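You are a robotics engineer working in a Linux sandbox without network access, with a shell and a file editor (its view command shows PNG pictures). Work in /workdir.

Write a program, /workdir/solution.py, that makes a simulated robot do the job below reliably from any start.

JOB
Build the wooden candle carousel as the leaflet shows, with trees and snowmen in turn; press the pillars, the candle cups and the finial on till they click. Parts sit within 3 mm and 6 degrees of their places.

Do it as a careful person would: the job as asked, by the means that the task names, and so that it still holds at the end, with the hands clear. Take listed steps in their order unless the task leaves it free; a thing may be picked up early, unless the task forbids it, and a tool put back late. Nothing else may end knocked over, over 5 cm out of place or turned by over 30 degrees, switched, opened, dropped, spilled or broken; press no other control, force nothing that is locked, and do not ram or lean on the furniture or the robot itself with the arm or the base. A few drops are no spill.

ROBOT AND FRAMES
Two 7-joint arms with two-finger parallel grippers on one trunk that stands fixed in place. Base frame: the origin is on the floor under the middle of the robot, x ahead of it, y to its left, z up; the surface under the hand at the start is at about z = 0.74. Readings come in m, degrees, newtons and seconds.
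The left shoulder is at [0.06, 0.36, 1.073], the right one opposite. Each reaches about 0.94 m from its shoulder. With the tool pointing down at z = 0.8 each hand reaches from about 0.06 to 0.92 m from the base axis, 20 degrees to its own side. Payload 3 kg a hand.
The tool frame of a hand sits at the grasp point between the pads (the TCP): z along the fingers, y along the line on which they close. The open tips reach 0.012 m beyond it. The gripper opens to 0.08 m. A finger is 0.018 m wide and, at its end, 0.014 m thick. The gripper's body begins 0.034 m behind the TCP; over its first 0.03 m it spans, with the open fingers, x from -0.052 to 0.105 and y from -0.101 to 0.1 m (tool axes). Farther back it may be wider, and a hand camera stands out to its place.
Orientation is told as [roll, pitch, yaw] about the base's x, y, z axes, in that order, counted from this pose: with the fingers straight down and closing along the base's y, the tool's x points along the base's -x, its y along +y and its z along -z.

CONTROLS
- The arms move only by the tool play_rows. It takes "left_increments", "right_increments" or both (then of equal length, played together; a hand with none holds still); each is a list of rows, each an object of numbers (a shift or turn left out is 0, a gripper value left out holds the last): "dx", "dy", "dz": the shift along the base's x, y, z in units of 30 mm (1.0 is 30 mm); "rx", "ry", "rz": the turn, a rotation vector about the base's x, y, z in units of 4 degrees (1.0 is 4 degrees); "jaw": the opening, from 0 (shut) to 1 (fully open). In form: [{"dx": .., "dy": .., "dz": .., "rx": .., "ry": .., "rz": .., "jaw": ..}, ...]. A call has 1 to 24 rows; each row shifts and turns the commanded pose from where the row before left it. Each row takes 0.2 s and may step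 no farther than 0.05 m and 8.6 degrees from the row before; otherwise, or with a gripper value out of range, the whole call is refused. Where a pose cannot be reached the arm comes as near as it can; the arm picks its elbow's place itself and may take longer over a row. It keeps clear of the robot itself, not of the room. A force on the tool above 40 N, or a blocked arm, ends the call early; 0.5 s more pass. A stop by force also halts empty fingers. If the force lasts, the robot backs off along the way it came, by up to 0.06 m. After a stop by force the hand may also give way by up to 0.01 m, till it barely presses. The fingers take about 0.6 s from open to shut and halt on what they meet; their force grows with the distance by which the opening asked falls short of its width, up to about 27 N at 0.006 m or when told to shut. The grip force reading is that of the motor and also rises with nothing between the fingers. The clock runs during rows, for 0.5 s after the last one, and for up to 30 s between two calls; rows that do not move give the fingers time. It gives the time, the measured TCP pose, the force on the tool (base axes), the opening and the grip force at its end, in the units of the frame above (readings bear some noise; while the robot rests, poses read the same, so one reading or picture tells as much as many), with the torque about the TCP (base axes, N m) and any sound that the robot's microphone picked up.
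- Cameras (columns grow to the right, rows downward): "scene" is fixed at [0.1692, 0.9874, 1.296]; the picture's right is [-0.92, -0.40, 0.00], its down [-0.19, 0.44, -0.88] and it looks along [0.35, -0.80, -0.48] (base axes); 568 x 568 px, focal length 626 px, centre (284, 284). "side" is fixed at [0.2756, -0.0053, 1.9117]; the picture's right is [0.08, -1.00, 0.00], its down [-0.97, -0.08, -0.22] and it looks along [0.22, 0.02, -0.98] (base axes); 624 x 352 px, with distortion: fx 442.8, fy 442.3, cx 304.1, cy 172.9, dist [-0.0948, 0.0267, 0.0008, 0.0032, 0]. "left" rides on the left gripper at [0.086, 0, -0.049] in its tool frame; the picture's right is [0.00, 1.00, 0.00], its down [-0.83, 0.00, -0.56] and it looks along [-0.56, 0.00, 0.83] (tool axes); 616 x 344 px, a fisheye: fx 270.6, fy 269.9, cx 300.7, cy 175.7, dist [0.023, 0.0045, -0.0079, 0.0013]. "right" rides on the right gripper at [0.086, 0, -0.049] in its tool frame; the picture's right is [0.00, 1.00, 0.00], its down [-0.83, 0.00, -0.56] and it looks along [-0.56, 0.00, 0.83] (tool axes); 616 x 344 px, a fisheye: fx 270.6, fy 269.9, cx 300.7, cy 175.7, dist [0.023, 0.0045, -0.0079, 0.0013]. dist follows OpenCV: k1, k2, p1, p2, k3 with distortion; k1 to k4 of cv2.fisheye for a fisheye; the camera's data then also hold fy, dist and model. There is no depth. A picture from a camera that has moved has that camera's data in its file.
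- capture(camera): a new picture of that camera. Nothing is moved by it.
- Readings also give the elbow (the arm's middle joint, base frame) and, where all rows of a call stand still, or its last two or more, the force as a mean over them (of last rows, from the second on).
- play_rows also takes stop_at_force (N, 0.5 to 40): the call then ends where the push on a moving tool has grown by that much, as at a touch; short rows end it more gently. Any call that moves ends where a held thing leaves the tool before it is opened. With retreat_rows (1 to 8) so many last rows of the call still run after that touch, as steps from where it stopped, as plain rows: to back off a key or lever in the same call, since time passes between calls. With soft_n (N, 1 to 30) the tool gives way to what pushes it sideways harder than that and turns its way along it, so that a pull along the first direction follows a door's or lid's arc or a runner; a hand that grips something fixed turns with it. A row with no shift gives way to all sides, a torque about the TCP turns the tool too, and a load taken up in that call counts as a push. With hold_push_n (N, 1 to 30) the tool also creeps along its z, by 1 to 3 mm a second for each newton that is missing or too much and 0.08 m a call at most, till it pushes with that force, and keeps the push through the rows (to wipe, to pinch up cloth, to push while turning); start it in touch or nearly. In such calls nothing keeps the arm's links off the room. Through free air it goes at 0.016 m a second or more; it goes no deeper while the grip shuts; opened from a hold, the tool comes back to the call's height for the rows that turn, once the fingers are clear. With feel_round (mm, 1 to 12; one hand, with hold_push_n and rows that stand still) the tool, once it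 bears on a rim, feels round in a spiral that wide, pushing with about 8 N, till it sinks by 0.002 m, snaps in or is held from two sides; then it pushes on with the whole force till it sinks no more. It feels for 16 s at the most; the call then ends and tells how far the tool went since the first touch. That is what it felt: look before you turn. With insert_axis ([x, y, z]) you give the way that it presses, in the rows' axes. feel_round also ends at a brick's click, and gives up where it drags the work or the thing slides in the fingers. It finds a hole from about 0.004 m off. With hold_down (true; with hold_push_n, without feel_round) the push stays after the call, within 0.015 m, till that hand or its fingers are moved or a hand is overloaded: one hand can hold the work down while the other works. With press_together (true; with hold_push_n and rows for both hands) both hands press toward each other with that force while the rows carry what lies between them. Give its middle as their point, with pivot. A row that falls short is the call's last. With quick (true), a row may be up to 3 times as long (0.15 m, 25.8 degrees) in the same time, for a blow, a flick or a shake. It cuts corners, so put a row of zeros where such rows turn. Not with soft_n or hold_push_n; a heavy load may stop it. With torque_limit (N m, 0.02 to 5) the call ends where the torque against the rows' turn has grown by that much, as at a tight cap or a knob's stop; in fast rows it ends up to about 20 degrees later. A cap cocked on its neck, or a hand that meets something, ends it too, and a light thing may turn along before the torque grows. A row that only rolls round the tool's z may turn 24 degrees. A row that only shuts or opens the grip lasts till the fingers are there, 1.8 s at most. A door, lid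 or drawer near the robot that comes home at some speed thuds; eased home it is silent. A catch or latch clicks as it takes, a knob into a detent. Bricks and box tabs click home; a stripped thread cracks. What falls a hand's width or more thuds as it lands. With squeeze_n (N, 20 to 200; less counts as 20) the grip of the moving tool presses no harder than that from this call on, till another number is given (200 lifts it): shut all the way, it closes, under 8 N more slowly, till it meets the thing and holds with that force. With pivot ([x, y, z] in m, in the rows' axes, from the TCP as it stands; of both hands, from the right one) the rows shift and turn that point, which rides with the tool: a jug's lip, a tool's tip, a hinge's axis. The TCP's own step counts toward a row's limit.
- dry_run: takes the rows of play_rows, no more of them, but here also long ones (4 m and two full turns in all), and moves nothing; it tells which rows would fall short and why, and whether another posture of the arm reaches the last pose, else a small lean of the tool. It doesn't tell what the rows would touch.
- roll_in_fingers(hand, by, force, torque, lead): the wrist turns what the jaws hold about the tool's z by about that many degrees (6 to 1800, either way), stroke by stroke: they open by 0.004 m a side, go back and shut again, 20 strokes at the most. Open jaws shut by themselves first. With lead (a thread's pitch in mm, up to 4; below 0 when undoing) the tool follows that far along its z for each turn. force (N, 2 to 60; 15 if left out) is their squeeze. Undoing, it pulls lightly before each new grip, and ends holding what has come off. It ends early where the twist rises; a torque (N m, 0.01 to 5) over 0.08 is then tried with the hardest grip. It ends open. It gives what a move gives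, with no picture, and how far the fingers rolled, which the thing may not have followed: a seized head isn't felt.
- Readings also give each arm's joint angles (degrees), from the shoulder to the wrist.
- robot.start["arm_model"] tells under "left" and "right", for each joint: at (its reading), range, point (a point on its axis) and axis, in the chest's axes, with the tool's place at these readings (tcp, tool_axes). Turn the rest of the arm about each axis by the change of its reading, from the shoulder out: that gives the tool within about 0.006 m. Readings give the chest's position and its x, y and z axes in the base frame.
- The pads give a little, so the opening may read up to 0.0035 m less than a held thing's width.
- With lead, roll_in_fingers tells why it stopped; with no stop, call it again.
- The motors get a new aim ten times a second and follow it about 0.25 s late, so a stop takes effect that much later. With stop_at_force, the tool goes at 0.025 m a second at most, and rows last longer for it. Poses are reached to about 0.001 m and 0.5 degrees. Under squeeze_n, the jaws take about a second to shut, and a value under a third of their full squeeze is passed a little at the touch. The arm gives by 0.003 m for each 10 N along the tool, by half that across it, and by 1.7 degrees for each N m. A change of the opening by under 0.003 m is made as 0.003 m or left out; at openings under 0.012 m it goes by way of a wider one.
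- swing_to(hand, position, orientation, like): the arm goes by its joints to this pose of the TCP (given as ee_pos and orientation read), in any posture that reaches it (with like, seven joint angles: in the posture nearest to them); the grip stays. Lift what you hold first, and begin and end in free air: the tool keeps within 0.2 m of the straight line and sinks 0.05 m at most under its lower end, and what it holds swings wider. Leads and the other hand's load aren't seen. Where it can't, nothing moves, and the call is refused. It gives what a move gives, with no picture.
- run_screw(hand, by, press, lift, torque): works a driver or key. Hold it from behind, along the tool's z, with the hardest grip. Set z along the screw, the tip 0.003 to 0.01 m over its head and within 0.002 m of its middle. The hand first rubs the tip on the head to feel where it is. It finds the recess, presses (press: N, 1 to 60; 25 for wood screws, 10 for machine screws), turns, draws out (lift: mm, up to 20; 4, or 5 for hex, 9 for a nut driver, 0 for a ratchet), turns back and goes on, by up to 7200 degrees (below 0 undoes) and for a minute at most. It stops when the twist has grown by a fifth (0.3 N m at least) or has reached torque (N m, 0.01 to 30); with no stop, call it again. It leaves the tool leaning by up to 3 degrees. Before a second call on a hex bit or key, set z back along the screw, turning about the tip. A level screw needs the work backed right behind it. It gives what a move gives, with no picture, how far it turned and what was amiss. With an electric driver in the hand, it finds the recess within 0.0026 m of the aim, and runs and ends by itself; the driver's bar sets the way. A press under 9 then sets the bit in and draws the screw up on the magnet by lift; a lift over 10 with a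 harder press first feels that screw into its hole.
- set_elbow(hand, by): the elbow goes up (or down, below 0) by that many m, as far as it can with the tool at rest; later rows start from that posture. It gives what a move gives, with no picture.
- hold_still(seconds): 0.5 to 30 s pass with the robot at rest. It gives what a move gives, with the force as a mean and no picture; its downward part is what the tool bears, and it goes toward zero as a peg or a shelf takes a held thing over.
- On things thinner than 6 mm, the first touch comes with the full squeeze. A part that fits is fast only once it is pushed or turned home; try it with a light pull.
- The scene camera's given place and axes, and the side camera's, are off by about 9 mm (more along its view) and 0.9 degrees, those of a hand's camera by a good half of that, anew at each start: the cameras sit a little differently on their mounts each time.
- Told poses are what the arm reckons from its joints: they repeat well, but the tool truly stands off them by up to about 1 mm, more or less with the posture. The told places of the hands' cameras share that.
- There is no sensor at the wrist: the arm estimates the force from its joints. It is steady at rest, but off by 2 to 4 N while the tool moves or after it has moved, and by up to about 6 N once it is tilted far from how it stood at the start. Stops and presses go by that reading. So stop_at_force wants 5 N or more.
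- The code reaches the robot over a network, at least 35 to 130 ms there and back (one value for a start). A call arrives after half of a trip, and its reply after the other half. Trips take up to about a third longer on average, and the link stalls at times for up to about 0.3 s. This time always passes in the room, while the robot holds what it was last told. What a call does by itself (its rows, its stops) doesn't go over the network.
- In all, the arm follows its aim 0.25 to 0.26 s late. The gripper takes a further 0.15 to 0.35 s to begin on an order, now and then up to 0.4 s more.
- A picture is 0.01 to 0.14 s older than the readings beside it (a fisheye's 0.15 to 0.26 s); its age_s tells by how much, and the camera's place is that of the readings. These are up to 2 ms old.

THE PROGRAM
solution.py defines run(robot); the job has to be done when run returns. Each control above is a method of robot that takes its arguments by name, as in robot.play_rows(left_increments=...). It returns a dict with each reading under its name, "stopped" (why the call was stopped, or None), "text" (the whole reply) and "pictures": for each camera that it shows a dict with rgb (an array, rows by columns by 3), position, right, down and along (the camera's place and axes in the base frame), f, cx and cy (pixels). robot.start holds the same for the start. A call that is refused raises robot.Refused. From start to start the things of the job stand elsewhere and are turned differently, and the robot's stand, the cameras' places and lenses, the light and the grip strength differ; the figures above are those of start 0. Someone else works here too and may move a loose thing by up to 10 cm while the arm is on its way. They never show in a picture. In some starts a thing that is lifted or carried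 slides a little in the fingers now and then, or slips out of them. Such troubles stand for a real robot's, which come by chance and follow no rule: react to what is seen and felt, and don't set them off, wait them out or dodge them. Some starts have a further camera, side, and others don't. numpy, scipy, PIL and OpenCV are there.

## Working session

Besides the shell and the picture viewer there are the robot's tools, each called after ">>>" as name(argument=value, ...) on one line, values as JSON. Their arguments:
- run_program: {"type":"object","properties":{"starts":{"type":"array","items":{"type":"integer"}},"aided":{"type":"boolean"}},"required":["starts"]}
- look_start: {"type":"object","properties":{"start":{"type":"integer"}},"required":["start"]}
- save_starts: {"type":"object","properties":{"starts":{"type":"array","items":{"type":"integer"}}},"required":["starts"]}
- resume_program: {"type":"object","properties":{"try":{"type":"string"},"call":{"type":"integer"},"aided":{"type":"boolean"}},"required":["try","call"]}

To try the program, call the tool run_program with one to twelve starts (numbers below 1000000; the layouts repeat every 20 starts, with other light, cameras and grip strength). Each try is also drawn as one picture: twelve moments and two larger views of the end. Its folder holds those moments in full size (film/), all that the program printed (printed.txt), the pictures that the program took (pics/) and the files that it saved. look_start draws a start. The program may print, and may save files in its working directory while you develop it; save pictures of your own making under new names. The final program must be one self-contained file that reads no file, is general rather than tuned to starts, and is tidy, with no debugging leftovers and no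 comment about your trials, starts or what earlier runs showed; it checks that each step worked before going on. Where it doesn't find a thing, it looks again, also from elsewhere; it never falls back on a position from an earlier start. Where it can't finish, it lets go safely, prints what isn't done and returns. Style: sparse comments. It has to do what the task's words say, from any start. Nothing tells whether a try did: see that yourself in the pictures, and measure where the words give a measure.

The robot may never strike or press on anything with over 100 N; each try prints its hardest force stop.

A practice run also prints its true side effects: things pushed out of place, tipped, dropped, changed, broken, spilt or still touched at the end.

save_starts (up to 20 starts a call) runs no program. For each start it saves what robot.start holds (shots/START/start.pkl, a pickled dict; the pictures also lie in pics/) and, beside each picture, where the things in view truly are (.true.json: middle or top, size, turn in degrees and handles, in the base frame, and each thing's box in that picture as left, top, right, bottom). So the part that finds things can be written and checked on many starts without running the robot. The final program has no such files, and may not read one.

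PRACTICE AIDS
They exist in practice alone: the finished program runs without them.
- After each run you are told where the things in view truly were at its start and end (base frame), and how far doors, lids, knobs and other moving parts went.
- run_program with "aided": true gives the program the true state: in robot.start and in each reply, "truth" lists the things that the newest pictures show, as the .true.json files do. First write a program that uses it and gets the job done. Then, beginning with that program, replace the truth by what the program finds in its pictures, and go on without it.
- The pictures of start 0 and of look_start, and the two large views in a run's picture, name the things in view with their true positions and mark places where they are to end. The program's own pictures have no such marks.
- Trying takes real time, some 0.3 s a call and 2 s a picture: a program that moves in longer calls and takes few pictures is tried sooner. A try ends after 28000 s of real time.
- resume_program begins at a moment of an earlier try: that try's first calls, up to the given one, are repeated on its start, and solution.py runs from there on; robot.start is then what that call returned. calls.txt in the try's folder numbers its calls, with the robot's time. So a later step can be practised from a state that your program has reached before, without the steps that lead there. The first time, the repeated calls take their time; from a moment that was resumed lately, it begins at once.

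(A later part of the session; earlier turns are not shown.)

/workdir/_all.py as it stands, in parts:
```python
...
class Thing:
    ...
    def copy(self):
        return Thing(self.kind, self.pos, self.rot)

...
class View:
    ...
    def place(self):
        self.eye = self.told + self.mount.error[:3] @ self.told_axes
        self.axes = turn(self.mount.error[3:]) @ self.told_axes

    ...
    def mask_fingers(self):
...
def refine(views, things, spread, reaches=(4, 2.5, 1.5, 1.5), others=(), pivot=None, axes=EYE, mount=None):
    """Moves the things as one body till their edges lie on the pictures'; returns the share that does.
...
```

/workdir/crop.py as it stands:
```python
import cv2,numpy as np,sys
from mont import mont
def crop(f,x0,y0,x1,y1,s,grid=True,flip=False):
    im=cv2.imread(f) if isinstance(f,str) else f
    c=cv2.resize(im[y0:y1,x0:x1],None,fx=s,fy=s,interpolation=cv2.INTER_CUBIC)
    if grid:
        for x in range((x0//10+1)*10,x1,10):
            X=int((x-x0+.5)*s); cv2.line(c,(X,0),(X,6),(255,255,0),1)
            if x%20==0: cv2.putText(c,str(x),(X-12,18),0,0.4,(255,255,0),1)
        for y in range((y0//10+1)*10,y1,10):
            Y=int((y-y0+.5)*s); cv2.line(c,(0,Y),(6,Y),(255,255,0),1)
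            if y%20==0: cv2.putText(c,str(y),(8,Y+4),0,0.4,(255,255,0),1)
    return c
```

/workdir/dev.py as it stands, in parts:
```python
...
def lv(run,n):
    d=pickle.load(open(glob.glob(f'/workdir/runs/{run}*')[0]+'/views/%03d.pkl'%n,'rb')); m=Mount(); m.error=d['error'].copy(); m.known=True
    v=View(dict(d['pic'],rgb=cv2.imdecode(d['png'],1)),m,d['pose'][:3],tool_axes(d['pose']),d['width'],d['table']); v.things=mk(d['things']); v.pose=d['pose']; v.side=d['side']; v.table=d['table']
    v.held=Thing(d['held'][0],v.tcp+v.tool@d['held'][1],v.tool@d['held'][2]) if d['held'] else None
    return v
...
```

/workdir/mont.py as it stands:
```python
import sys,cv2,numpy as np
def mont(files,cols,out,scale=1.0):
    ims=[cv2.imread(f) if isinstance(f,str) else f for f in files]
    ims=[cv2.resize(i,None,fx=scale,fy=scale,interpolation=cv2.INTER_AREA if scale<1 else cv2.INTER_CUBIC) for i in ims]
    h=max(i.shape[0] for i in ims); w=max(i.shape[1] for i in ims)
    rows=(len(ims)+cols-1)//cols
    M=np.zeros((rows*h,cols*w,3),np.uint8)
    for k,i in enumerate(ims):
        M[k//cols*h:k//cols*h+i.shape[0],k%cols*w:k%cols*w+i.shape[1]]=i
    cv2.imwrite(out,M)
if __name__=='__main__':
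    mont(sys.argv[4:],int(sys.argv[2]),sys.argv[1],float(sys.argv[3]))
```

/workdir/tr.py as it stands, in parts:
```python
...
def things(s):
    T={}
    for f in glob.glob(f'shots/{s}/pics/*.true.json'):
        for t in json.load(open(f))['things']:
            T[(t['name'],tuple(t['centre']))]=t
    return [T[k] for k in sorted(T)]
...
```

```bash
cd /workdir && cat build.py devnote.py dev.py sv.py; python3 lg.py 008_start100
```

```text
import glob,sys,re
src=''.join(open(f).read() for f in sorted(glob.glob('/workdir/src/[a-z]_*.py')))
if len(sys.argv)>1 and sys.argv[1]=='final':
    src=''.join(l for l in src.splitlines(True) if not l.lstrip().startswith('note('))
else:
    src+=open('/workdir/devnote.py').read()
    for f in sys.argv[1:]: src+=open(f).read()
open('/workdir/solution.py','w').write(src); compile(src,'s','exec'); print(len(src.splitlines()),'lines')


import pickle as _pk, time as _time, os as _os
_LOG = None
_N = {'pic': 0, 'state': 0, 't0': _time.time(), 't': 0.0}
def _f(x):
    if isinstance(x, Thing):
        return '<%s %.1f %.1f %.1f tip%.1f %.1f%s>' % (x.kind, *(x.pos * 1000), x.tip, x.yaw if x.tip < 20 and x.shape.period else bearing(x.axis), ' S' * x.seated)
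    if isinstance(x, Move):
        return 'cost %.1f %s %s pick %s -> %s place %s' % (x.cost, x.arm.side, _f(x.part), _f(x.pick), _f(x.goal), _f(x.place))
    if isinstance(x, (float, np.floating)): return '%.2f' % x
    if isinstance(x, np.ndarray) and x.shape == (6,) and abs(x[2]) > 0.6 and abs(x[2]) < 1.4 and abs(x[0]) < 1.1: return '[%.1f %.1f %.1f|%.1f %.1f %.1f]' % (*(x[:3] * 1000), *x[3:])
    if isinstance(x, (np.ndarray, list, tuple)): return '[' + ' '.join(map(_f, x)) + ']'
    return str(x)
def note(tag, *a):
    global _LOG
    if _os.environ.get('NOTE') == 'off': return
    if _LOG is None: _LOG = open('log.txt', 'w') if not _os.environ.get('NOTE') else __import__('sys').stdout
    if tag == 'resume':
        return
    if tag == 'play':
        arm, n, o = a; r = arm.reading; s = arm.side; _N['t'] = r['time_s']
        a = (s[0], n, o or '', arm.measured, 'F', r[s + '_ft_force'], 'w%.1f' % (arm.width * 1000), 'q', [round(q) for q in r[s + '_joint angles']], (r['stopped'] or '')[:70], r.get('heard') or '', [k for k in r if 'reach' in k] or '')
        tag = '  play'
    if tag == 'picture':
        arm, p, pose = a; _N['pic'] += 1
        d = {k: v for k, v in p.items() if k != 'rgb'}
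        job = _N.get('job')
        th = [(t.kind, t.pos, t.rot, t.seated, t.fast) for t in job.things] if job else []
        _os.makedirs('views', exist_ok=True)
        _pk.dump(dict(pic=d, png=cv2.imencode('.png', p['rgb'])[1], pose=pose, width=arm.width, side=arm.side, error=arm.mount.error, things=th, table=job.table if job else 0.741,
                      held=(arm.held.kind, arm.held.pos, arm.held.rot) if arm.held else None), open('views/%03d.pkl' % _N['pic'], 'wb'))
        a = (_N['pic'],)
    if tag == 'job':
        _N['job'] = a[0]; return
    if tag == 'state':
        job = a[0]; _N['state'] += 1
        _os.makedirs('views', exist_ok=True)
        _pk.dump(dict(things=[(t.kind, t.pos, t.rot, t.seated, t.fast) for t in job.things], table=job.table, area=job.area, time=_N['t'],
                      arms=[(m.pose, m.mount.error) for m in job.arms]), open('views/state%02d.pkl' % _N['state'], 'wb'))
        a = (_N['state'], 'real %.0f' % (_time.time() - _N['t0']))
    print('%.1f' % _N['t'], tag, *map(_f, a), file=_LOG, flush=True)
import glob,pickle,time,sys,os,json
_src=''.join(open(f).read() for f in sorted(glob.glob('/workdir/src/[a-z]_*.py')))
os.environ.setdefault('NOTE','print')
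open('/workdir/_all.py','w').write(_src+open('/workdir/devnote.py').read())
from _all import *
from crop import crop
from mont import mont
from tr import things as truth
np.set_printoptions(precision=4,suppress=True,linewidth=200)
def tool_of(o): return Rotation.from_euler('xyz',o,degrees=True).as_matrix()@np.diag([-1.,1,-1])
def load(f,mount,hand=None,table=0.741):
    p=pickle.load(open(f,'rb')); s=p['state']
    if hand is None: hand=min(('left','right'),key=lambda h:np.linalg.norm(np.array(s[h+'_ee_pos'])-p['position']))
    if isinstance(mount,dict): mount=mount[hand]
    v=View(p,mount,np.array(s[hand+'_ee_pos']),tool_of(s[hand+'_orientation']),s[hand+'_width'],table); v.hand=hand; v.name=f
    return v
def draw(v,things,s=3,others=(),pad=15,box=None,mask=False):
    rows=visible_edges(v,things,others); UV=v.project(rows[:,:3])
    if box is None:
        if not len(UV): return np.zeros((10,10,3),np.uint8)
        box=(*np.maximum(UV.min(0).astype(int)-pad,0),*np.minimum(UV.max(0).astype(int)+pad,(616,344)))
    x0,y0,x1,y1=box; im=v.rgb[...,::-1].copy()
    if mask: im[v.clear<.5]//=2
    c=crop(im,x0,y0,x1,y1,s,grid=False)
    for u,r in zip(UV,rows): cv2.circle(c,(int((u[0]-x0+.5)*s),int((u[1]-y0+.5)*s)),1 if s>1.5 else 0,(0,255,0) if r[9]>=0 else (255,255,0),-1)
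    return c
PAL=np.array([(200,160,120),(60,170,230),(40,70,130),(0,255,255),(0,0,255),(0,170,0),(255,255,255),(200,0,200)],np.float32)
def classes(v): return np.einsum('chw,ck->hwk',v.colours*(0.4+0.6*v.clear),PAL).astype(np.uint8)

def mk(l):
    out=[]
    for k,p,r,s,f in l:
        t=Thing(k,p,r); t.seated,t.fast=s,f; out.append(t)
    return out
def lv(run,n):
    d=pickle.load(open(glob.glob(f'/workdir/runs/{run}*')[0]+'/views/%03d.pkl'%n,'rb')); m=Mount(); m.error=d['error'].copy(); m.known=True
    v=View(dict(d['pic'],rgb=cv2.imdecode(d['png'],1)),m,d['pose'][:3],tool_axes(d['pose']),d['width'],d['table']); v.things=mk(d['things']); v.pose=d['pose']; v.side=d['side']; v.table=d['table']
    v.held=Thing(d['held'][0],v.tcp+v.tool@d['held'][1],v.tool@d['held'][2]) if d['held'] else None
    return v
class Fake:
    class Refused(Exception): pass
    def __init__(s,n=0): s.start=pickle.load(open(f'/workdir/shots/{n}/start.pkl','rb'))
from _all import _f as fmt
"""sv.py run n n n ... : montage of logged views with the believed things drawn"""
from dev import *
run=sys.argv[1]; ims=[]; box=eval(os.environ.get('BOX','(150,30,460,344)')); sc=float(os.environ.get('S',1.3))
for n in sys.argv[2:]:
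    raw=n.endswith('r'); v=lv(run,int(n.rstrip('r')))
    th=([v.held] if v.held else [])+v.things
    im=crop(v.rgb[...,::-1].copy(),*box,sc,grid=False) if raw or not th else draw(v,th,sc,box=box)
    cv2.putText(im,n,(5,15),0,.5,(0,0,255),2); ims.append(im)
mont(ims,int(os.environ.get('C',4)),'v/a.jpg')
008_start100
 #1
139 l turntable c0.0 p0/0: #21 P-0.1 C0.8 [0.4 -0.5 -0.5] 0.3
177 r tree c0.4 p-36/-36: #26 t.58 t.53 P0.2 t.52 C0.9 [-0.2 -0.7 0.8] 0.9
219 l snowman c0.7 p-36/-36: #31 P0.3 C0.9 [-0.0 0.5 0.9] 0.0
279 l tree c0.5 p-36/-36: #38 P0.5 C0.8 [-0.0 0.1 0.0] 0.6
326 r snowman c2.4 p0/0: #43 !stopped in row 23 (right hand): the held thing left the tool TROUBLE the right arm stopped: stopped in row 23 (right hand): the held thing left the tool; the commanded pose is now the measured one
464 r snowman c5.6 p40/-55: #57 t.49 t.46 P0.2 t.45 turn2.51 C0.9 [-0.5 -1.0 0.2] 1.2
505 r pillar c0.0 p-8/-8: #62 at0.38 h.48 SLID0.6 [-3.4 -0.8 -4.3] [-0.2 0.0 -0.0] P10.6 P10.5 P10.7 P10.6 P10.4 P10.5 P10.8 P10.6 P10.8 P10.8 P10.7 P10.6 P0.8 C0.4 [-0.9 -0.3 6.0] 3.4 TROUBLE the pillar does not sit in its place turn-2.85
668 l pillar c0.0 p-8/-8: #77 at0.11 TROUBLE the pillar is not where it was
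769 l pillar c0.0 p-8/-8: #88 at0.10 TROUBLE the pillar is not where it was
829 r pillar c0.0 p-8/-8: #99 at0.61 SLID0.8 [-0.4 -0.0 -1.5] [0.1 -0.0 -0.0] P1.6 !snap18 C0.8 [0.4 -0.0 0.7] 0.2
896 r pillar c0.0 p-8/-8: #104 at0.18 TROUBLE the pillar is not where it was
985 r pillar c0.0 p-8/-8: #115 at0.44 h.42 SLID0.6 [-3.3 -0.5 -4.4] [0.2 -0.1 -0.0] P0.8 !snap18 C0.8 [0.5 -0.5 0.9] 0.3
1027 l pillar c0.0 p-8/-8: #120 at0.11 TROUBLE the pillar is not where it was TROUBLE not found: pillar
1213 r pillar c3.5 p40/40: #141 at0.01 TROUBLE the pillar is not where it was TROUBLE not found: pillar
1392 r pillar c0.0 p-8/-8: #162 at0.27 TROUBLE the pillar is not where it was
```

```bash
cd /workdir && ls runs/008_start100 && grep -E "found|at pick|TROUBLE|calibrate|place_camera" runs/008_start100/log.txt | grep -E "pillar|rack|TROUBLE|calib|place_cam" | cut -c1-330; cat tr.py; BOX="(0,0,616,344)" S=1.2 C=2 python3 sv.py 008_start100 62 62r 77 77r
```

```text
calls.txt
film
film.png
log.txt
pics
printed.txt
solution.py
views
31.4 place_camera left 0.84 <base 537.4 13.6 742.4 tip0.0 85.3> [0.60 1.60 -9.69 -1.43 -1.91 3.89]
56.2 place_camera right 0.94 <base 540.6 12.5 740.2 tip0.0 85.0> [3.15 0.96 4.25 -5.28 -0.31 -4.38]
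56.2 found rack [0.62 <rack 546.8 -268.1 741.0 tip0.0 -6.1>]
56.2 found pillar [0.78 <pillar 569.8 -361.0 748.3 tip0.0 0.0> 0.73 <pillar 588.6 -182.1 748.3 tip0.0 0.0> 0.71 <pillar 576.1 -301.5 748.1 tip0.0 0.0> 0.70 <pillar 582.4 -241.9 748.3 tip0.0 0.0>]
101.2 calibrate right 5 0.79 <base 538.5 13.4 740.1 tip0.0 87.0 S> [-1.13 -1.57 4.42 -2.37 -17.50 25.21]
139.9 calibrate left 5 0.90 <base 538.1 13.6 741.7 tip0.0 85.4 S> [-0.56 2.41 -9.25 -4.09 -4.08 5.00]
346.7 TROUBLE the right arm stopped: stopped in row 23 (right hand): the held thing left the tool; the commanded pose is now the measured one
396.1 found rack [0.36 <rack 548.3 -265.0 743.5 tip0.0 -4.6>]
396.1 found pillar [0.47 <pillar 584.3 -174.6 751.6 tip0.0 0.0> 0.42 <pillar 582.5 -234.1 751.7 tip0.0 0.0> 0.39 <pillar 579.1 -294.1 751.1 tip0.0 0.0> 0.34 <pillar 574.7 -354.9 749.9 tip0.0 0.0>]
510.8 at pick 0.38 <pillar 582.5 -234.1 751.7 tip0.0 0.0> <pillar 583.0 -237.0 752.3 tip0.0 0.0>
584.9 TROUBLE the pillar does not sit in its place
638.4 found rack [0.39 <rack 547.7 -264.8 744.9 tip0.0 -4.3>]
638.4 found pillar [0.49 <pillar 584.6 -174.7 752.8 tip0.0 0.0> 0.43 <pillar 579.2 -294.3 750.7 tip0.0 0.0> 0.41 <pillar 574.0 -46.1 763.5 tip0.0 0.0> 0.35 <pillar 574.0 -356.3 741.2 tip0.0 0.0>]
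675.2 at pick 0.11 <pillar 584.6 -174.7 752.8 tip0.0 0.0> <pillar 584.4 -174.8 752.7 tip0.0 0.0>
675.2 TROUBLE the pillar is not where it was
733.6 found rack [0.37 <rack 550.3 -265.4 744.1 tip0.0 -4.4>]
733.6 found pillar [0.46 <pillar 575.7 -45.7 763.6 tip0.0 0.0> 0.41 <pillar 579.2 -356.8 749.8 tip0.0 0.0> 0.38 <pillar 576.4 -296.2 749.9 tip0.0 0.0> 0.36 <pillar 585.2 -174.4 752.6 tip0.0 0.0>]
779.2 at pick 0.10 <pillar 585.2 -174.4 752.6 tip0.0 0.0> <pillar 584.9 -175.2 752.4 tip0.0 0.0>
779.2 TROUBLE the pillar is not where it was
829.3 found rack [0.36 <rack 547.9 -264.9 745.0 tip0.0 -4.9>]
829.3 found pillar [0.41 <pillar 575.0 -46.6 763.5 tip0.0 0.0> 0.41 <pillar 578.0 -294.3 750.7 tip0.0 0.0> 0.36 <pillar 576.1 -355.5 749.2 tip0.0 0.0> 0.35 <pillar 590.0 -184.5 742.1 tip0.0 0.0>]
867.1 at pick 0.61 <pillar 575.0 -46.6 763.5 tip0.0 0.0> <pillar 576.7 -48.2 763.6 tip0.0 0.0>
901.9 at pick 0.18 <pillar 576.1 -355.5 749.2 tip0.0 0.0> <pillar 576.2 -356.4 749.1 tip0.0 0.0>
901.9 TROUBLE the pillar is not where it was
950.3 found rack [0.38 <rack 547.9 -264.6 746.0 tip0.0 -4.4>]
950.3 found pillar [0.69 <pillar 588.2 55.9 762.0 tip0.0 0.0 S> 0.41 <pillar 578.9 -293.8 752.1 tip0.0 0.0> 0.33 <pillar 590.4 -185.1 742.5 tip0.0 0.0> 0.29 <pillar 574.2 -288.6 765.5 tip92.7 -90.6>]
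991.4 at pick 0.44 <pillar 578.9 -293.8 752.1 tip0.0 0.0> <pillar 577.0 -296.7 752.4 tip0.0 0.0>
1036.7 at pick 0.11 <pillar 590.4 -185.1 742.5 tip0.0 0.0> <pillar 591.2 -183.6 742.8 tip0.0 0.0>
1036.7 TROUBLE the pillar is not where it was
1087.8 found rack [0.37 <rack 549.5 -265.5 742.6 tip0.0 -3.9>]
1087.8 found pillar [0.68 <pillar 588.4 55.7 762.0 tip0.0 0.0 S> 0.67 <pillar 581.0 -37.3 762.0 tip0.0 0.0 S> 0.24 <pillar 576.3 -290.4 764.5 tip93.2 -90.8> 0.23 <pillar 551.7 -249.7 760.1 tip90.3 60.3>]
1087.8 TROUBLE not found: pillar
1176.8 found rack [0.39 <rack 549.5 -265.5 742.8 tip0.0 -4.3>]
1176.8 found pillar [0.78 <pillar 581.4 -36.6 762.3 tip0.0 0.0 S> 0.68 <pillar 588.1 56.5 762.3 tip0.0 0.0 S> 0.26 <pillar 576.1 -292.7 751.5 tip89.8 -87.8> 0.25 <pillar 534.8 34.2 763.2 tip0.0 0.0>]
1222.1 at pick 0.01 <pillar 534.8 34.2 763.2 tip0.0 0.0> <pillar 533.6 31.3 763.2 tip0.0 0.0>
1222.1 TROUBLE the pillar is not where it was
1282.7 found rack [0.37 <rack 547.6 -264.9 744.4 tip0.0 -4.6>]
1282.7 found pillar [0.71 <pillar 581.0 -36.8 762.6 tip0.0 0.0 S> 0.68 <pillar 588.1 56.3 762.6 tip0.0 0.0 S> 0.27 <pillar 574.1 -354.3 750.9 tip0.0 0.0> 0.24 <pillar 549.1 -244.9 761.1 tip88.9 59.1>]
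1282.7 TROUBLE not found: pillar
1362.8 found rack [0.39 <rack 549.6 -264.2 745.6 tip0.0 -4.3>]
1362.8 found pillar [0.66 <pillar 581.1 -36.8 762.3 tip0.0 0.0 S> 0.63 <pillar 588.4 56.2 762.3 tip0.0 0.0 S> 0.27 <pillar 575.2 -357.6 741.6 tip0.0 0.0> 0.26 <pillar 552.8 -243.2 766.5 tip92.3 75.4>]
1398.3 at pick 0.27 <pillar 575.2 -357.6 741.6 tip0.0 0.0> <pillar 575.3 -357.8 741.7 tip0.0 0.0>
1398.3 TROUBLE the pillar is not where it was
import json,glob,pickle,sys
def things(s):
    T={}
    for f in glob.glob(f'shots/{s}/pics/*.true.json'):
        for t in json.load(open(f))['things']:
            T[(t['name'],tuple(t['centre']))]=t
    return [T[k] for k in sorted(T)]
if __name__=='__main__':
  for s in range(20):
    d=pickle.load(open(f'shots/{s}/start.pkl','rb'))
    print('==',s,d['left_ee_pos'],d['left_orientation'],d['right_ee_pos'],d['right_orientation'],d['chest position'],[ (c,p['rgb'].shape[:2],p['f']) for c,p in d['pictures'].items()], d['pictures']['scene']['position'])
    if s<3:
      for t in things(s): print('  ',{k:v for k,v in t.items() if k!='box'})
    else:
      print('  ','; '.join(f"{t['name'].split()[-1]} {t['centre'][0]:.2f},{t['centre'][1]:.2f}"+(f" yaw{t['yaw']:.0f} z{t['foot_top_z'][0]}" if t['name'].split()[-1] in('base','finial') else '') for t in things(s) if t['name'].split()[-1] not in ('candle',)))
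```

View /workdir/v/a.jpg

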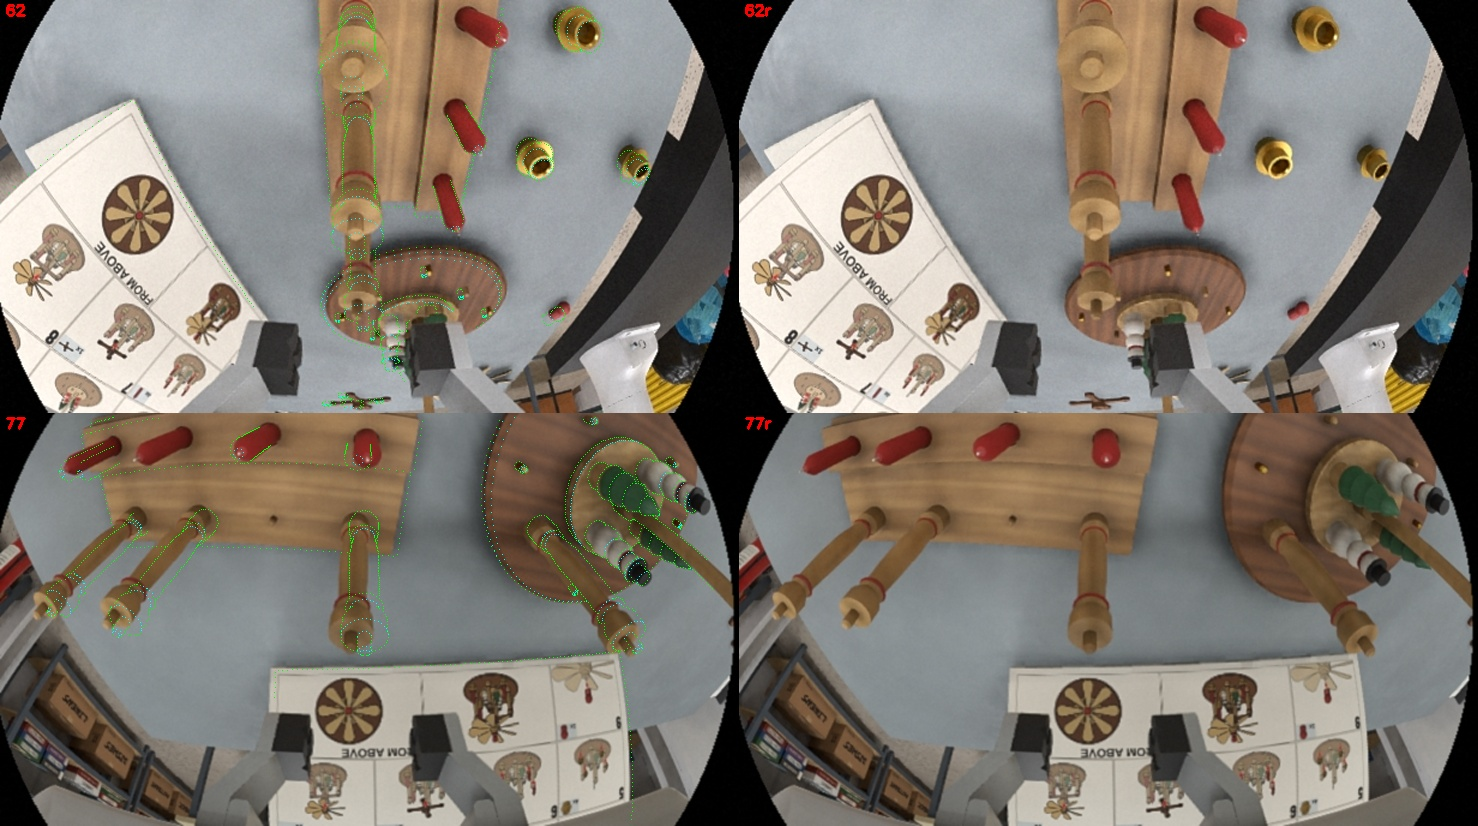

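```bash
cd /workdir && awk '$1>55 && $1<102' runs/008_start100/log.txt | grep -v found | cut -c1-200; for r in runs/00[78]*; do echo $r; grep -E "calibrate|place_camera" $r/log.txt | cut -c1-130; done; BOX="(100,0,516,344)" S=1.1 C=3 python3 sv.py 008_start100 11 12 13 14 15 16
```

```text
56.2   play r 13  [437.0 -80.2 1086.4|0.1 10.0 0.0] F [0.50 -0.20 -0.70] w80.1 q [33 -9 2 125 6 72 32]   
56.2 picture 10
56.2 place_camera right 0.94 <base 540.6 12.5 740.2 tip0.0 85.0> [3.15 0.96 4.25 -5.28 -0.31 -4.38]
81.4   play r 14  [562.8 -1.4 876.7|-0.2 25.0 -32.0] F [-0.50 1.40 0.50] w59.9 q [32 32 -2 101 26 62 46]   
81.4 picture 11
85.9   play r 18  [499.3 -7.9 869.1|-0.1 -9.9 25.1] F [0.30 1.10 -0.50] w59.9 q [38 18 1 132 -7 21 20]   
85.9 picture 12
90.3   play r 18  [543.9 36.3 876.4|-0.1 25.0 82.9] F [1.10 0.50 0.20] w59.9 q [41 38 4 91 -19 72 -30]   
90.3 picture 13
94.8   play r 18  [576.9 -17.0 869.5|0.1 -9.7 140.2] F [-0.50 -0.10 0.50] w59.9 q [18 30 14 109 3 45 -111]   
95.8   play r 0 elbow [576.9 -17.0 869.6|0.0 -9.7 140.2] F [-0.50 -0.20 0.60] w59.9 q [18 30 14 109 3 45 -111]   [right hand out of reach, approached as far as the arm can]
95.8 picture 14
96.9   play r 0 elbow [576.9 -17.0 869.6|0.0 -9.7 140.2] F [-0.40 -0.20 0.70] w59.9 q [18 30 14 109 3 45 -111]   [right hand out of reach, approached as far as the arm can]
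101.2   play r 18  [517.3 4.7 876.2|0.1 25.3 197.7] F [-0.30 0.20 -1.70] w59.9 q [28 20 6 130 -57 10 -109]   
101.2 picture 15
101.2 calibrate right 5 0.79 <base 538.5 13.4 740.1 tip0.0 87.0 S> [-1.13 -1.57 4.42 -2.37 -17.50 25.21]
runs/007_start104
25.1 place_camera left 0.93 <base 601.7 120.8 742.4 tip0.0 10.9> [4.38 2.74 -2.51 11.01 5.55 -7.70]
47.1 place_camera right 0.92 <base 601.8 120.7 741.5 tip0.0 10.8> [3.04 5.78 2.25 -7.47 -1.65 1.08]
84.8 calibrate right 5 0.90 <base 602.1 120.3 741.0 tip0.0 11.4 S> [0.65 5.08 2.68 -6.94 -8.51 7.93]
119.2 calibrate left 5 0.92 <base 601.8 120.6 741.5 tip0.0 11.0 S> [3.55 2.46 -1.87 10.43 4.02 -5.92]
runs/007_start109
27.0 place_camera left 0.91 <base 527.3 53.7 741.0 tip0.0 83.6> [-0.44 2.94 -3.82 14.64 6.11 7.30]
49.5 place_camera right 0.91 <base 528.0 55.0 740.0 tip0.0 83.7> [6.40 0.27 -9.36 1.71 2.47 -4.55]
87.7 calibrate right 5 0.90 <base 527.6 55.1 741.0 tip0.0 84.0 S> [4.98 0.43 -10.79 1.49 -1.62 -0.63]
122.9 calibrate left 5 0.92 <base 527.2 53.9 741.7 tip0.0 84.0 S> [-1.10 2.30 -4.86 15.65 2.80 13.33]
runs/008_start100
31.4 place_camera left 0.84 <base 537.4 13.6 742.4 tip0.0 85.3> [0.60 1.60 -9.69 -1.43 -1.91 3.89]
56.2 place_camera right 0.94 <base 540.6 12.5 740.2 tip0.0 85.0> [3.15 0.96 4.25 -5.28 -0.31 -4.38]
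101.2 calibrate right 5 0.79 <base 538.5 13.4 740.1 tip0.0 87.0 S> [-1.13 -1.57 4.42 -2.37 -17.50 25.21]
139.9 calibrate left 5 0.90 <base 538.1 13.6 741.7 tip0.0 85.4 S> [-0.56 2.41 -9.25 -4.09 -4.08 5.00]
runs/008_start101
29.2 place_camera left 0.85 <base 622.7 133.8 740.0 tip0.0 84.5> [0.73 -2.16 0.17 -3.46 -3.04 -1.95]
54.5 place_camera right 0.86 <base 624.0 133.4 742.7 tip0.0 84.3> [2.37 1.97 -2.38 6.97 -11.14 2.17]
98.6 calibrate right 5 0.91 <base 623.3 133.5 741.8 tip0.0 83.9 S> [1.59 0.90 -2.14 7.02 -7.92 -6.48]
136.1 calibrate left 5 0.88 <base 623.0 133.8 741.6 tip0.0 84.7 S> [-1.16 -1.54 -1.46 -3.67 -6.76 1.86]
runs/008_start102
28.2 place_camera left 0.94 <base 603.2 183.6 741.7 tip0.0 3.6> [2.95 2.09 9.44 2.02 -1.65 -1.30]
53.9 place_camera right 0.87 <base 604.8 183.3 741.7 tip0.0 3.4> [-0.05 0.53 1.87 5.93 -1.76 -4.29]
93.0 calibrate right 5 0.91 <base 603.7 183.7 741.4 tip0.0 3.7 S> [-1.42 -0.17 1.96 6.61 -4.50 -2.53]
134.3 calibrate left 5 0.94 <base 603.1 183.6 741.8 tip0.0 3.6 S> [3.10 1.72 9.04 1.91 -0.62 -0.03]
runs/008_start103
25.4 place_camera right 0.84 <base 613.6 144.2 743.1 tip0.0 83.2> [-0.24 -3.15 6.44 5.62 -7.39 8.68]
56.4 place_camera left 0.91 <base 610.5 143.4 741.9 tip0.0 83.2> [2.27 -3.16 5.82 -4.39 -8.92 -6.53]
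115.2 calibrate right 5 0.90 <base 611.5 144.8 741.6 tip0.0 83.4 S> [-1.03 -3.82 7.89 4.12 -8.87 11.98]
151.7 calibrate left 5 0.91 <base 611.4 143.3 742.1 tip0.0 83.4 S> [1.07 -3.47 5.68 -3.93 -11.18 -3.40]
runs/008_start104
27.8 place_camera left 0.93 <base 601.5 121.0 740.8 tip0.0 10.8> [4.57 2.22 -0.69 11.53 5.82 -8.77]
53.8 place_camera right 0.91 <base 602.2 120.1 744.0 tip0.0 10.8> [2.38 6.60 0.69 -6.68 -2.62 -0.14]
98.3 calibrate right 5 0.91 <base 602.1 120.4 741.4 tip0.0 11.6 S> [0.10 5.34 2.26 -7.13 -10.83 10.41]
136.8 calibrate left 5 0.92 <base 601.9 120.7 742.0 tip0.0 11.1 S> [3.37 2.48 -2.35 10.61 2.96 -5.06]
runs/008_start105
26.2 place_camera right 0.84 <base 463.3 221.9 742.8 tip0.0 10.6> [-5.33 -5.87 0.91 4.17 4.21 7.23]
53.7 place_camera left 0.92 <base 461.4 221.9 741.1 tip0.0 10.7> [2.60 1.81 2.45 4.84 2.93 4.35]
115.2 calibrate right 5 0.82 <base 461.9 222.5 740.5 tip0.0 10.5 S> [-4.91 -7.94 1.62 3.03 4.98 4.92]
152.5 calibrate left 5 0.88 <base 461.2 221.9 740.9 tip0.0 10.2 S> [3.59 1.38 2.41 5.69 8.16 -3.35]
```

View /workdir/v/a.jpg

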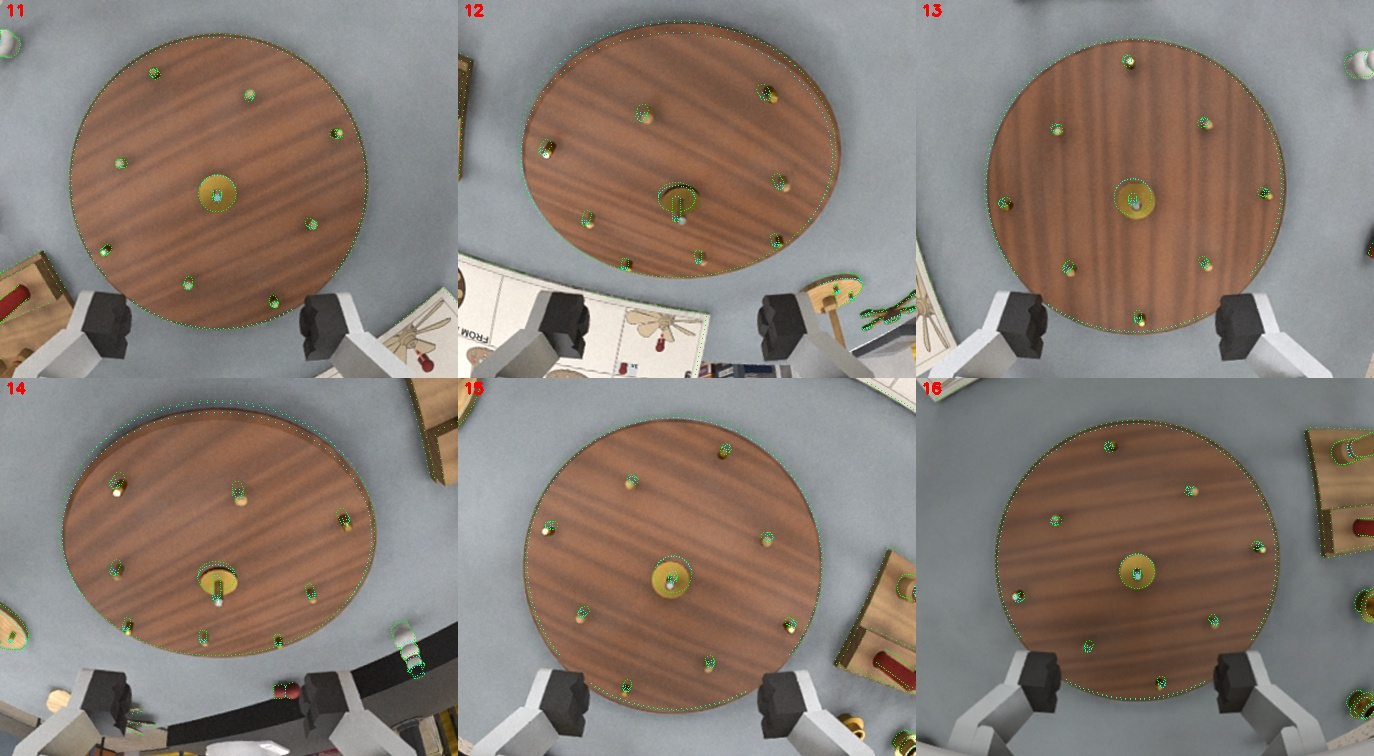

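```bash
cd /workdir && cat > t15.py <<'E'
from dev import *
import re
for run in sorted(glob.glob('runs/00[78]*')):
    run=run.split('/')[-1]; s=int(run.split('start')[1])
    L=open(f'runs/{run}/log.txt').read().splitlines()
    last=[i for i,l in enumerate(L) if ' calibrate ' in l][1]
    n=int([l for l in L[:last] if ' picture ' in l][-1].split()[-1])
    vs=[lv(run,i) for i in range(1,n+1)]
    tb=[t for t in truth(s%20) if t['name'].endswith('base')][0]
    print(run,'truth',tb['centre'],tb['yaw']%90)
    for side in('right','left'):
        own=[v for v in vs if v.side==side]; far,close=own[:5],own[5:]
        m=close[0].mount; e0=m.error.copy(); things=close[0].things
        for name,views in(('close',close),('joint',far+close),('far',far)):
            m.error=e0.copy()
            for v in views: v.mount=m; v.place(); v.mask_fingers()
            base=things[0].copy()
            sh=refine(views,[base],(3,3,2,0,0,2),(7,5,3,2,1.5,1.5),things[1:],mount=m)
            print('  ',side,name,'%.2f'%sh,fmt(base),fmt(list(m.error*1000)))
E
NOTE=off python3 t15.py
```

```text
007_start104 truth [0.602, 0.12, 0.761] 11.0
   right close 0.90 <base 602.1 120.3 741.0 tip0.0 11.4> [0.65 5.08 2.68 -6.94 -8.51 7.93]
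   right joint 0.91 <base 602.0 120.4 741.0 tip0.0 10.9> [1.82 5.01 2.70 -6.49 -2.95 -0.35]
   right far 0.92 <base 601.7 120.8 741.7 tip0.0 10.8> [2.96 5.76 2.12 -7.40 -1.87 1.10]
   left close 0.92 <base 601.8 120.6 741.5 tip0.0 11.0> [3.55 2.46 -1.87 10.43 4.02 -5.92]
   left joint 0.93 <base 601.8 120.6 741.5 tip0.0 10.9> [3.60 2.30 -1.86 11.17 4.27 -7.03]
   left far 0.94 <base 601.7 120.8 742.0 tip0.0 10.9> [4.43 2.85 -2.16 10.51 5.66 -7.68]
007_start109 truth [0.528, 0.055, 0.761] 84.0
   right close 0.90 <base 527.6 55.1 741.0 tip0.0 84.0> [4.98 0.43 -10.79 1.49 -1.62 -0.63]
   right joint 0.90 <base 527.6 55.1 741.0 tip0.0 83.8> [5.61 0.38 -10.76 1.78 1.05 -4.12]
   right far 0.91 <base 528.0 55.0 740.3 tip0.0 83.7> [6.44 0.32 -9.70 1.77 2.59 -4.39]
   left close 0.92 <base 527.2 53.9 741.7 tip0.0 84.0> [-1.10 2.30 -4.86 15.65 2.80 13.33]
   left joint 0.92 <base 527.2 53.9 741.7 tip0.0 83.7> [-0.58 2.12 -4.83 16.43 5.33 7.69]
   left far 0.91 <base 527.3 53.7 741.2 tip0.0 83.6> [-0.49 3.04 -4.03 14.53 5.99 7.15]
008_start100 truth [0.538, 0.014, 0.761] 85.0
   right close 0.79 <base 538.5 13.4 740.1 tip0.0 87.0> [-1.13 -1.57 4.42 -2.37 -17.50 25.21]
   right joint 0.77 <base 538.6 13.2 740.3 tip0.0 85.4> [1.54 -1.53 4.08 -2.12 -4.80 -0.65]
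   right far 0.95 <base 540.7 12.6 740.2 tip0.0 85.0> [3.19 1.09 4.25 -5.55 -0.25 -4.44]
   left close 0.90 <base 538.1 13.6 741.7 tip0.0 85.4> [-0.56 2.41 -9.25 -4.09 -4.08 5.00]
   left joint 0.89 <base 538.1 13.6 741.6 tip0.0 85.4> [-0.58 2.03 -9.16 -2.56 -4.21 5.04]
   left far 0.86 <base 537.4 13.6 742.1 tip0.0 85.3> [0.72 1.57 -9.24 -1.65 -1.66 4.05]
008_start101 truth [0.622, 0.134, 0.761] 85.0
   right close 0.91 <base 623.3 133.5 741.8 tip0.0 83.9> [1.59 0.90 -2.14 7.02 -7.92 -6.48]
   right joint 0.90 <base 623.3 133.5 741.9 tip0.0 84.5> [0.42 0.75 -2.15 7.64 -13.63 1.91]
   right far 0.88 <base 624.0 133.5 742.4 tip0.0 84.4> [2.47 2.03 -2.21 6.65 -10.87 2.28]
   left close 0.88 <base 623.0 133.8 741.6 tip0.0 84.7> [-1.16 -1.54 -1.46 -3.67 -6.76 1.86]
   left joint 0.87 <base 623.0 133.8 741.6 tip0.0 84.5> [-1.08 -1.78 -1.40 -2.75 -6.39 -1.71]
   left far 0.86 <base 622.6 133.8 740.6 tip0.0 84.5> [0.63 -2.13 -0.49 -3.07 -3.24 -2.16]
008_start102 truth [0.603, 0.183, 0.761] 4.0
   right close 0.91 <base 603.7 183.7 741.4 tip0.0 3.7> [-1.42 -0.17 1.96 6.61 -4.50 -2.53]
   right joint 0.89 <base 603.7 183.7 741.4 tip0.0 3.7> [-1.29 -0.11 1.95 6.34 -3.97 -2.48]
   right far 0.87 <base 604.6 183.2 742.0 tip0.0 3.5> [-0.21 0.42 1.75 6.21 -2.09 -3.94]
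   left close 0.94 <base 603.1 183.6 741.8 tip0.0 3.6> [3.10 1.72 9.04 1.91 -0.62 -0.03]
   left joint 0.93 <base 603.1 183.6 741.7 tip0.0 3.6> [2.77 1.45 9.13 3.02 -2.04 -0.83]
   left far 0.94 <base 603.2 183.6 741.5 tip0.0 3.6> [2.98 2.19 9.64 1.64 -1.55 -1.28]
008_start103 truth [0.612, 0.144, 0.761] 83.0
   right close 0.90 <base 611.5 144.8 741.6 tip0.0 83.4> [-1.03 -3.82 7.89 4.12 -8.87 11.98]
   right joint 0.89 <base 611.5 144.8 741.6 tip0.0 83.5> [-1.28 -3.99 7.92 4.85 -10.00 12.66]
   right far 0.85 <base 613.5 144.2 742.9 tip0.0 83.2> [-0.34 -3.21 6.81 5.50 -7.62 8.89]
   left close 0.91 <base 611.4 143.3 742.1 tip0.0 83.4> [1.07 -3.47 5.68 -3.93 -11.18 -3.40]
   left joint 0.91 <base 611.4 143.3 742.0 tip0.0 83.4> [1.12 -3.74 5.74 -2.76 -10.96 -3.64]
   left far 0.91 <base 610.5 143.4 742.0 tip0.0 83.2> [2.25 -3.13 5.75 -4.42 -9.00 -6.50]
008_start104 truth [0.602, 0.12, 0.761] 11.0
   right close 0.91 <base 602.1 120.4 741.4 tip0.0 11.6> [0.10 5.34 2.26 -7.13 -10.83 10.41]
   right joint 0.90 <base 602.0 120.4 741.5 tip0.0 10.9> [1.63 5.19 2.25 -6.26 -3.42 -0.87]
   right far 0.91 <base 602.2 120.2 743.9 tip0.0 10.8> [2.39 6.57 0.86 -6.84 -2.67 -0.20]
   left close 0.92 <base 601.9 120.7 742.0 tip0.0 11.1> [3.37 2.48 -2.35 10.61 2.96 -5.06]
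   left joint 0.92 <base 601.9 120.7 741.9 tip0.0 10.9> [3.58 2.02 -2.27 12.60 4.07 -7.36]
   left far 0.93 <base 601.5 120.9 740.9 tip0.0 10.8> [4.43 2.20 -0.88 11.68 5.56 -8.78]
008_start105 truth [0.462, 0.222, 0.761] 11.0
   right close 0.82 <base 461.9 222.5 740.5 tip0.0 10.5> [-4.91 -7.94 1.62 3.03 4.98 4.92]
   right joint 0.82 <base 461.9 222.5 740.5 tip0.0 10.6> [-4.84 -8.39 1.73 4.81 5.24 6.63]
   right far 0.83 <base 463.7 221.6 742.8 tip0.0 10.7> [-5.59 -5.38 1.15 3.88 4.23 7.22]
   left close 0.88 <base 461.2 221.9 740.9 tip0.0 10.2> [3.59 1.38 2.41 5.69 8.16 -3.35]
   left joint 0.89 <base 461.1 222.0 741.0 tip0.0 10.7> [2.42 1.41 2.33 5.54 2.61 3.56]
   left far 0.92 <base 461.4 221.9 741.0 tip0.0 10.7> [2.59 1.74 2.58 4.92 2.90 4.35]
```

```bash
cd /workdir && cat > t16.py <<'E'
from dev import *
import re
for run in ['008_start100','008_start105','008_start104']:
    L=open(f'runs/{run}/log.txt').read().splitlines()
    last=[i for i,l in enumerate(L) if ' calibrate ' in l][1]
    n=int([l for l in L[:last] if ' picture ' in l][-1].split()[-1])
    Q={int(l.split()[-1]):re.search(r'q (\[[^]]*\])',[k for k in L[:i] if ' play ' in k][-1])[1] for i,l in enumerate(L[:last]) if ' picture ' in l}
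    vs=[lv(run,i) for i in range(1,n+1)]
    for i,v in enumerate(vs): v.n=i+1
    print(run)
    for side in('right',):
        own=[v for v in vs if v.side==side]; far,close=own[:5],own[5:]
        m=close[0].mount; things=close[0].things
        for v in own: v.mount=m; v.place(); v.mask_fingers()
        base=things[0].copy()
        sh=refine(own,[base],(3,3,2,0,0,2),(7,5,3,2,1.5,1.5),things[1:],mount=m)
        for v in own:
            b=base.copy(); s0=refine([v],[b],(0,0,0,0,0,0),(1.5,),things[1:]); s=refine([v],[b],(3,3,3,0,0,2),(4,2,1.5,1.5),things[1:])
            print('  ',v.n,'%.2f %.2f'%(s0,s),fmt(list((b.pos-base.pos)*1000)),'%.2f'%(b.yaw-base.yaw),fmt(v.pose),Q[v.n])
E
NOTE=off python3 t16.py
```

```text
008_start100
   6 0.93 0.94 [-0.98 -0.59 1.04] 0.01 [425.9 -379.9 1086.5|0.1 10.1 0.1] [0 -26 -2 141 -2 75 -2]
   7 0.81 0.86 [-0.32 -1.64 -0.60] -0.03 [633.8 -339.7 1093.5|-0.1 5.1 80.1] [8 4 -4 110 -5 67 -75]
   8 0.89 0.97 [-0.07 -1.21 0.19] 0.04 [637.1 -201.1 1069.2|0.1 24.9 0.3] [16 26 -4 81 7 98 12]
   9 0.77 0.96 [0.99 0.28 -1.02] 0.01 [624.2 -86.9 1080.5|0.1 14.9 -69.9] [28 13 -6 101 18 67 84]
   10 0.94 0.96 [0.30 -0.29 0.99] -0.04 [437.0 -80.2 1086.4|0.1 10.0 0.0] [33 -9 2 125 6 72 32]
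   11 0.86 0.85 [-0.04 -0.01 -0.03] 0.08 [562.8 -1.4 876.7|-0.2 25.0 -32.0] [32 32 -2 101 26 62 46]
   12 0.38 0.91 [-0.30 1.35 0.40] 0.19 [499.3 -7.9 869.1|-0.1 -9.9 25.1] [38 18 1 132 -7 21 20]
   13 0.84 0.87 [0.35 -0.03 0.26] 0.13 [543.9 36.3 876.4|-0.1 25.0 82.9] [41 38 4 91 -19 72 -30]
   14 0.93 0.94 [-0.27 -0.24 -0.23] 0.06 [576.9 -17.0 869.6|0.0 -9.7 140.2] [18 30 14 109 3 45 -111]
   15 0.59 0.90 [-0.39 1.00 0.39] 0.12 [517.3 4.7 876.2|0.1 25.3 197.7] [28 20 6 130 -57 10 -109]
008_start105
   1 0.76 0.76 [0.46 0.04 -0.04] -0.29 [426.5 -380.2 1087.5|-0.2 9.9 0.0] [6 -27 -8 141 -4 75 0]
   2 0.69 0.75 [1.33 -0.44 -0.42] 0.02 [634.3 -340.1 1094.1|0.2 4.9 80.1] [13 4 -10 109 -4 68 -75]
   3 0.85 0.89 [-0.46 0.07 0.35] 0.11 [637.4 -200.6 1069.8|-0.1 25.1 0.3] [21 26 -10 80 9 99 10]
   4 0.00 0.00 [0.00 0.00 0.00] 0.00 [624.9 -86.8 1081.2|0.2 15.2 -69.7] [33 13 -12 101 20 67 83]
   5 0.90 0.90 [0.02 -0.57 0.60] -0.08 [436.7 -80.7 1087.2|-0.2 9.9 -0.3] [43 -10 -8 125 4 72 34]
   11 0.49 0.86 [-1.26 0.79 0.79] 0.08 [484.5 216.5 879.2|-0.1 25.3 -14.8] [38 51 16 71 11 71 59]
   12 0.91 0.93 [0.26 -0.03 0.01] 0.05 [427.2 190.8 872.4|0.1 -10.0 42.9] [41 32 16 109 -19 32 27]
   13 0.90 0.91 [-0.10 0.15 0.13] 0.01 [462.0 216.3 881.6|0.1 10.1 100.2] [46 45 14 80 -18 65 -34]
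   14 0.90 0.89 [0.04 -0.31 -0.28] -0.10 [503.9 204.9 872.2|0.0 -9.8 157.7] [37 46 18 81 -4 57 -106]
   15 0.88 0.87 [-0.16 0.09 0.08] -0.05 [441.2 207.4 879.3|0.0 25.2 215.2] [44 32 11 111 -45 18 -122]
008_start104
   6 0.86 0.89 [-0.15 -0.51 1.12] -0.04 [426.5 -380.0 1086.6|0.0 10.2 0.0] [-4 -26 0 141 0 75 -3]
   7 0.76 0.78 [1.07 -1.06 1.35] -0.02 [634.6 -340.7 1093.5|0.1 4.8 80.1] [4 4 -1 109 -5 67 -75]
   8 0.96 0.97 [-0.69 -0.47 0.77] -0.03 [637.7 -200.8 1069.1|-0.1 25.2 0.1] [14 26 -1 80 6 98 13]
   9 0.93 0.96 [-0.24 0.06 0.29] -0.15 [625.0 -86.9 1081.0|0.0 15.4 -69.8] [25 13 -3 101 18 67 84]
   10 0.98 0.99 [-0.29 -0.64 0.66] -0.12 [437.4 -80.9 1086.8|0.0 10.0 0.0] [30 -9 4 125 7 72 32]
   11 0.87 0.88 [0.07 -0.34 -0.03] 0.06 [625.4 109.0 878.5|0.0 25.1 -28.5] [31 55 6 62 18 76 57]
   12 0.94 0.93 [0.11 0.27 -0.13] 0.07 [563.0 98.1 871.7|0.1 -9.8 29.0] [39 33 4 105 -8 33 19]
   13 0.90 0.92 [-0.10 0.09 -0.01] -0.02 [603.0 114.2 881.0|0.1 9.9 86.6] [35 48 12 74 -17 67 -36]
   14 0.93 0.93 [0.02 -0.24 -0.05] -0.08 [641.2 93.9 872.0|0.0 -10.0 144.0] [25 50 16 74 -3 60 -107]
   15 0.89 0.87 [0.04 0.29 0.19] -0.05 [580.7 111.8 878.7|-0.1 25.2 201.6] [31 34 10 107 -42 20 -126]
```

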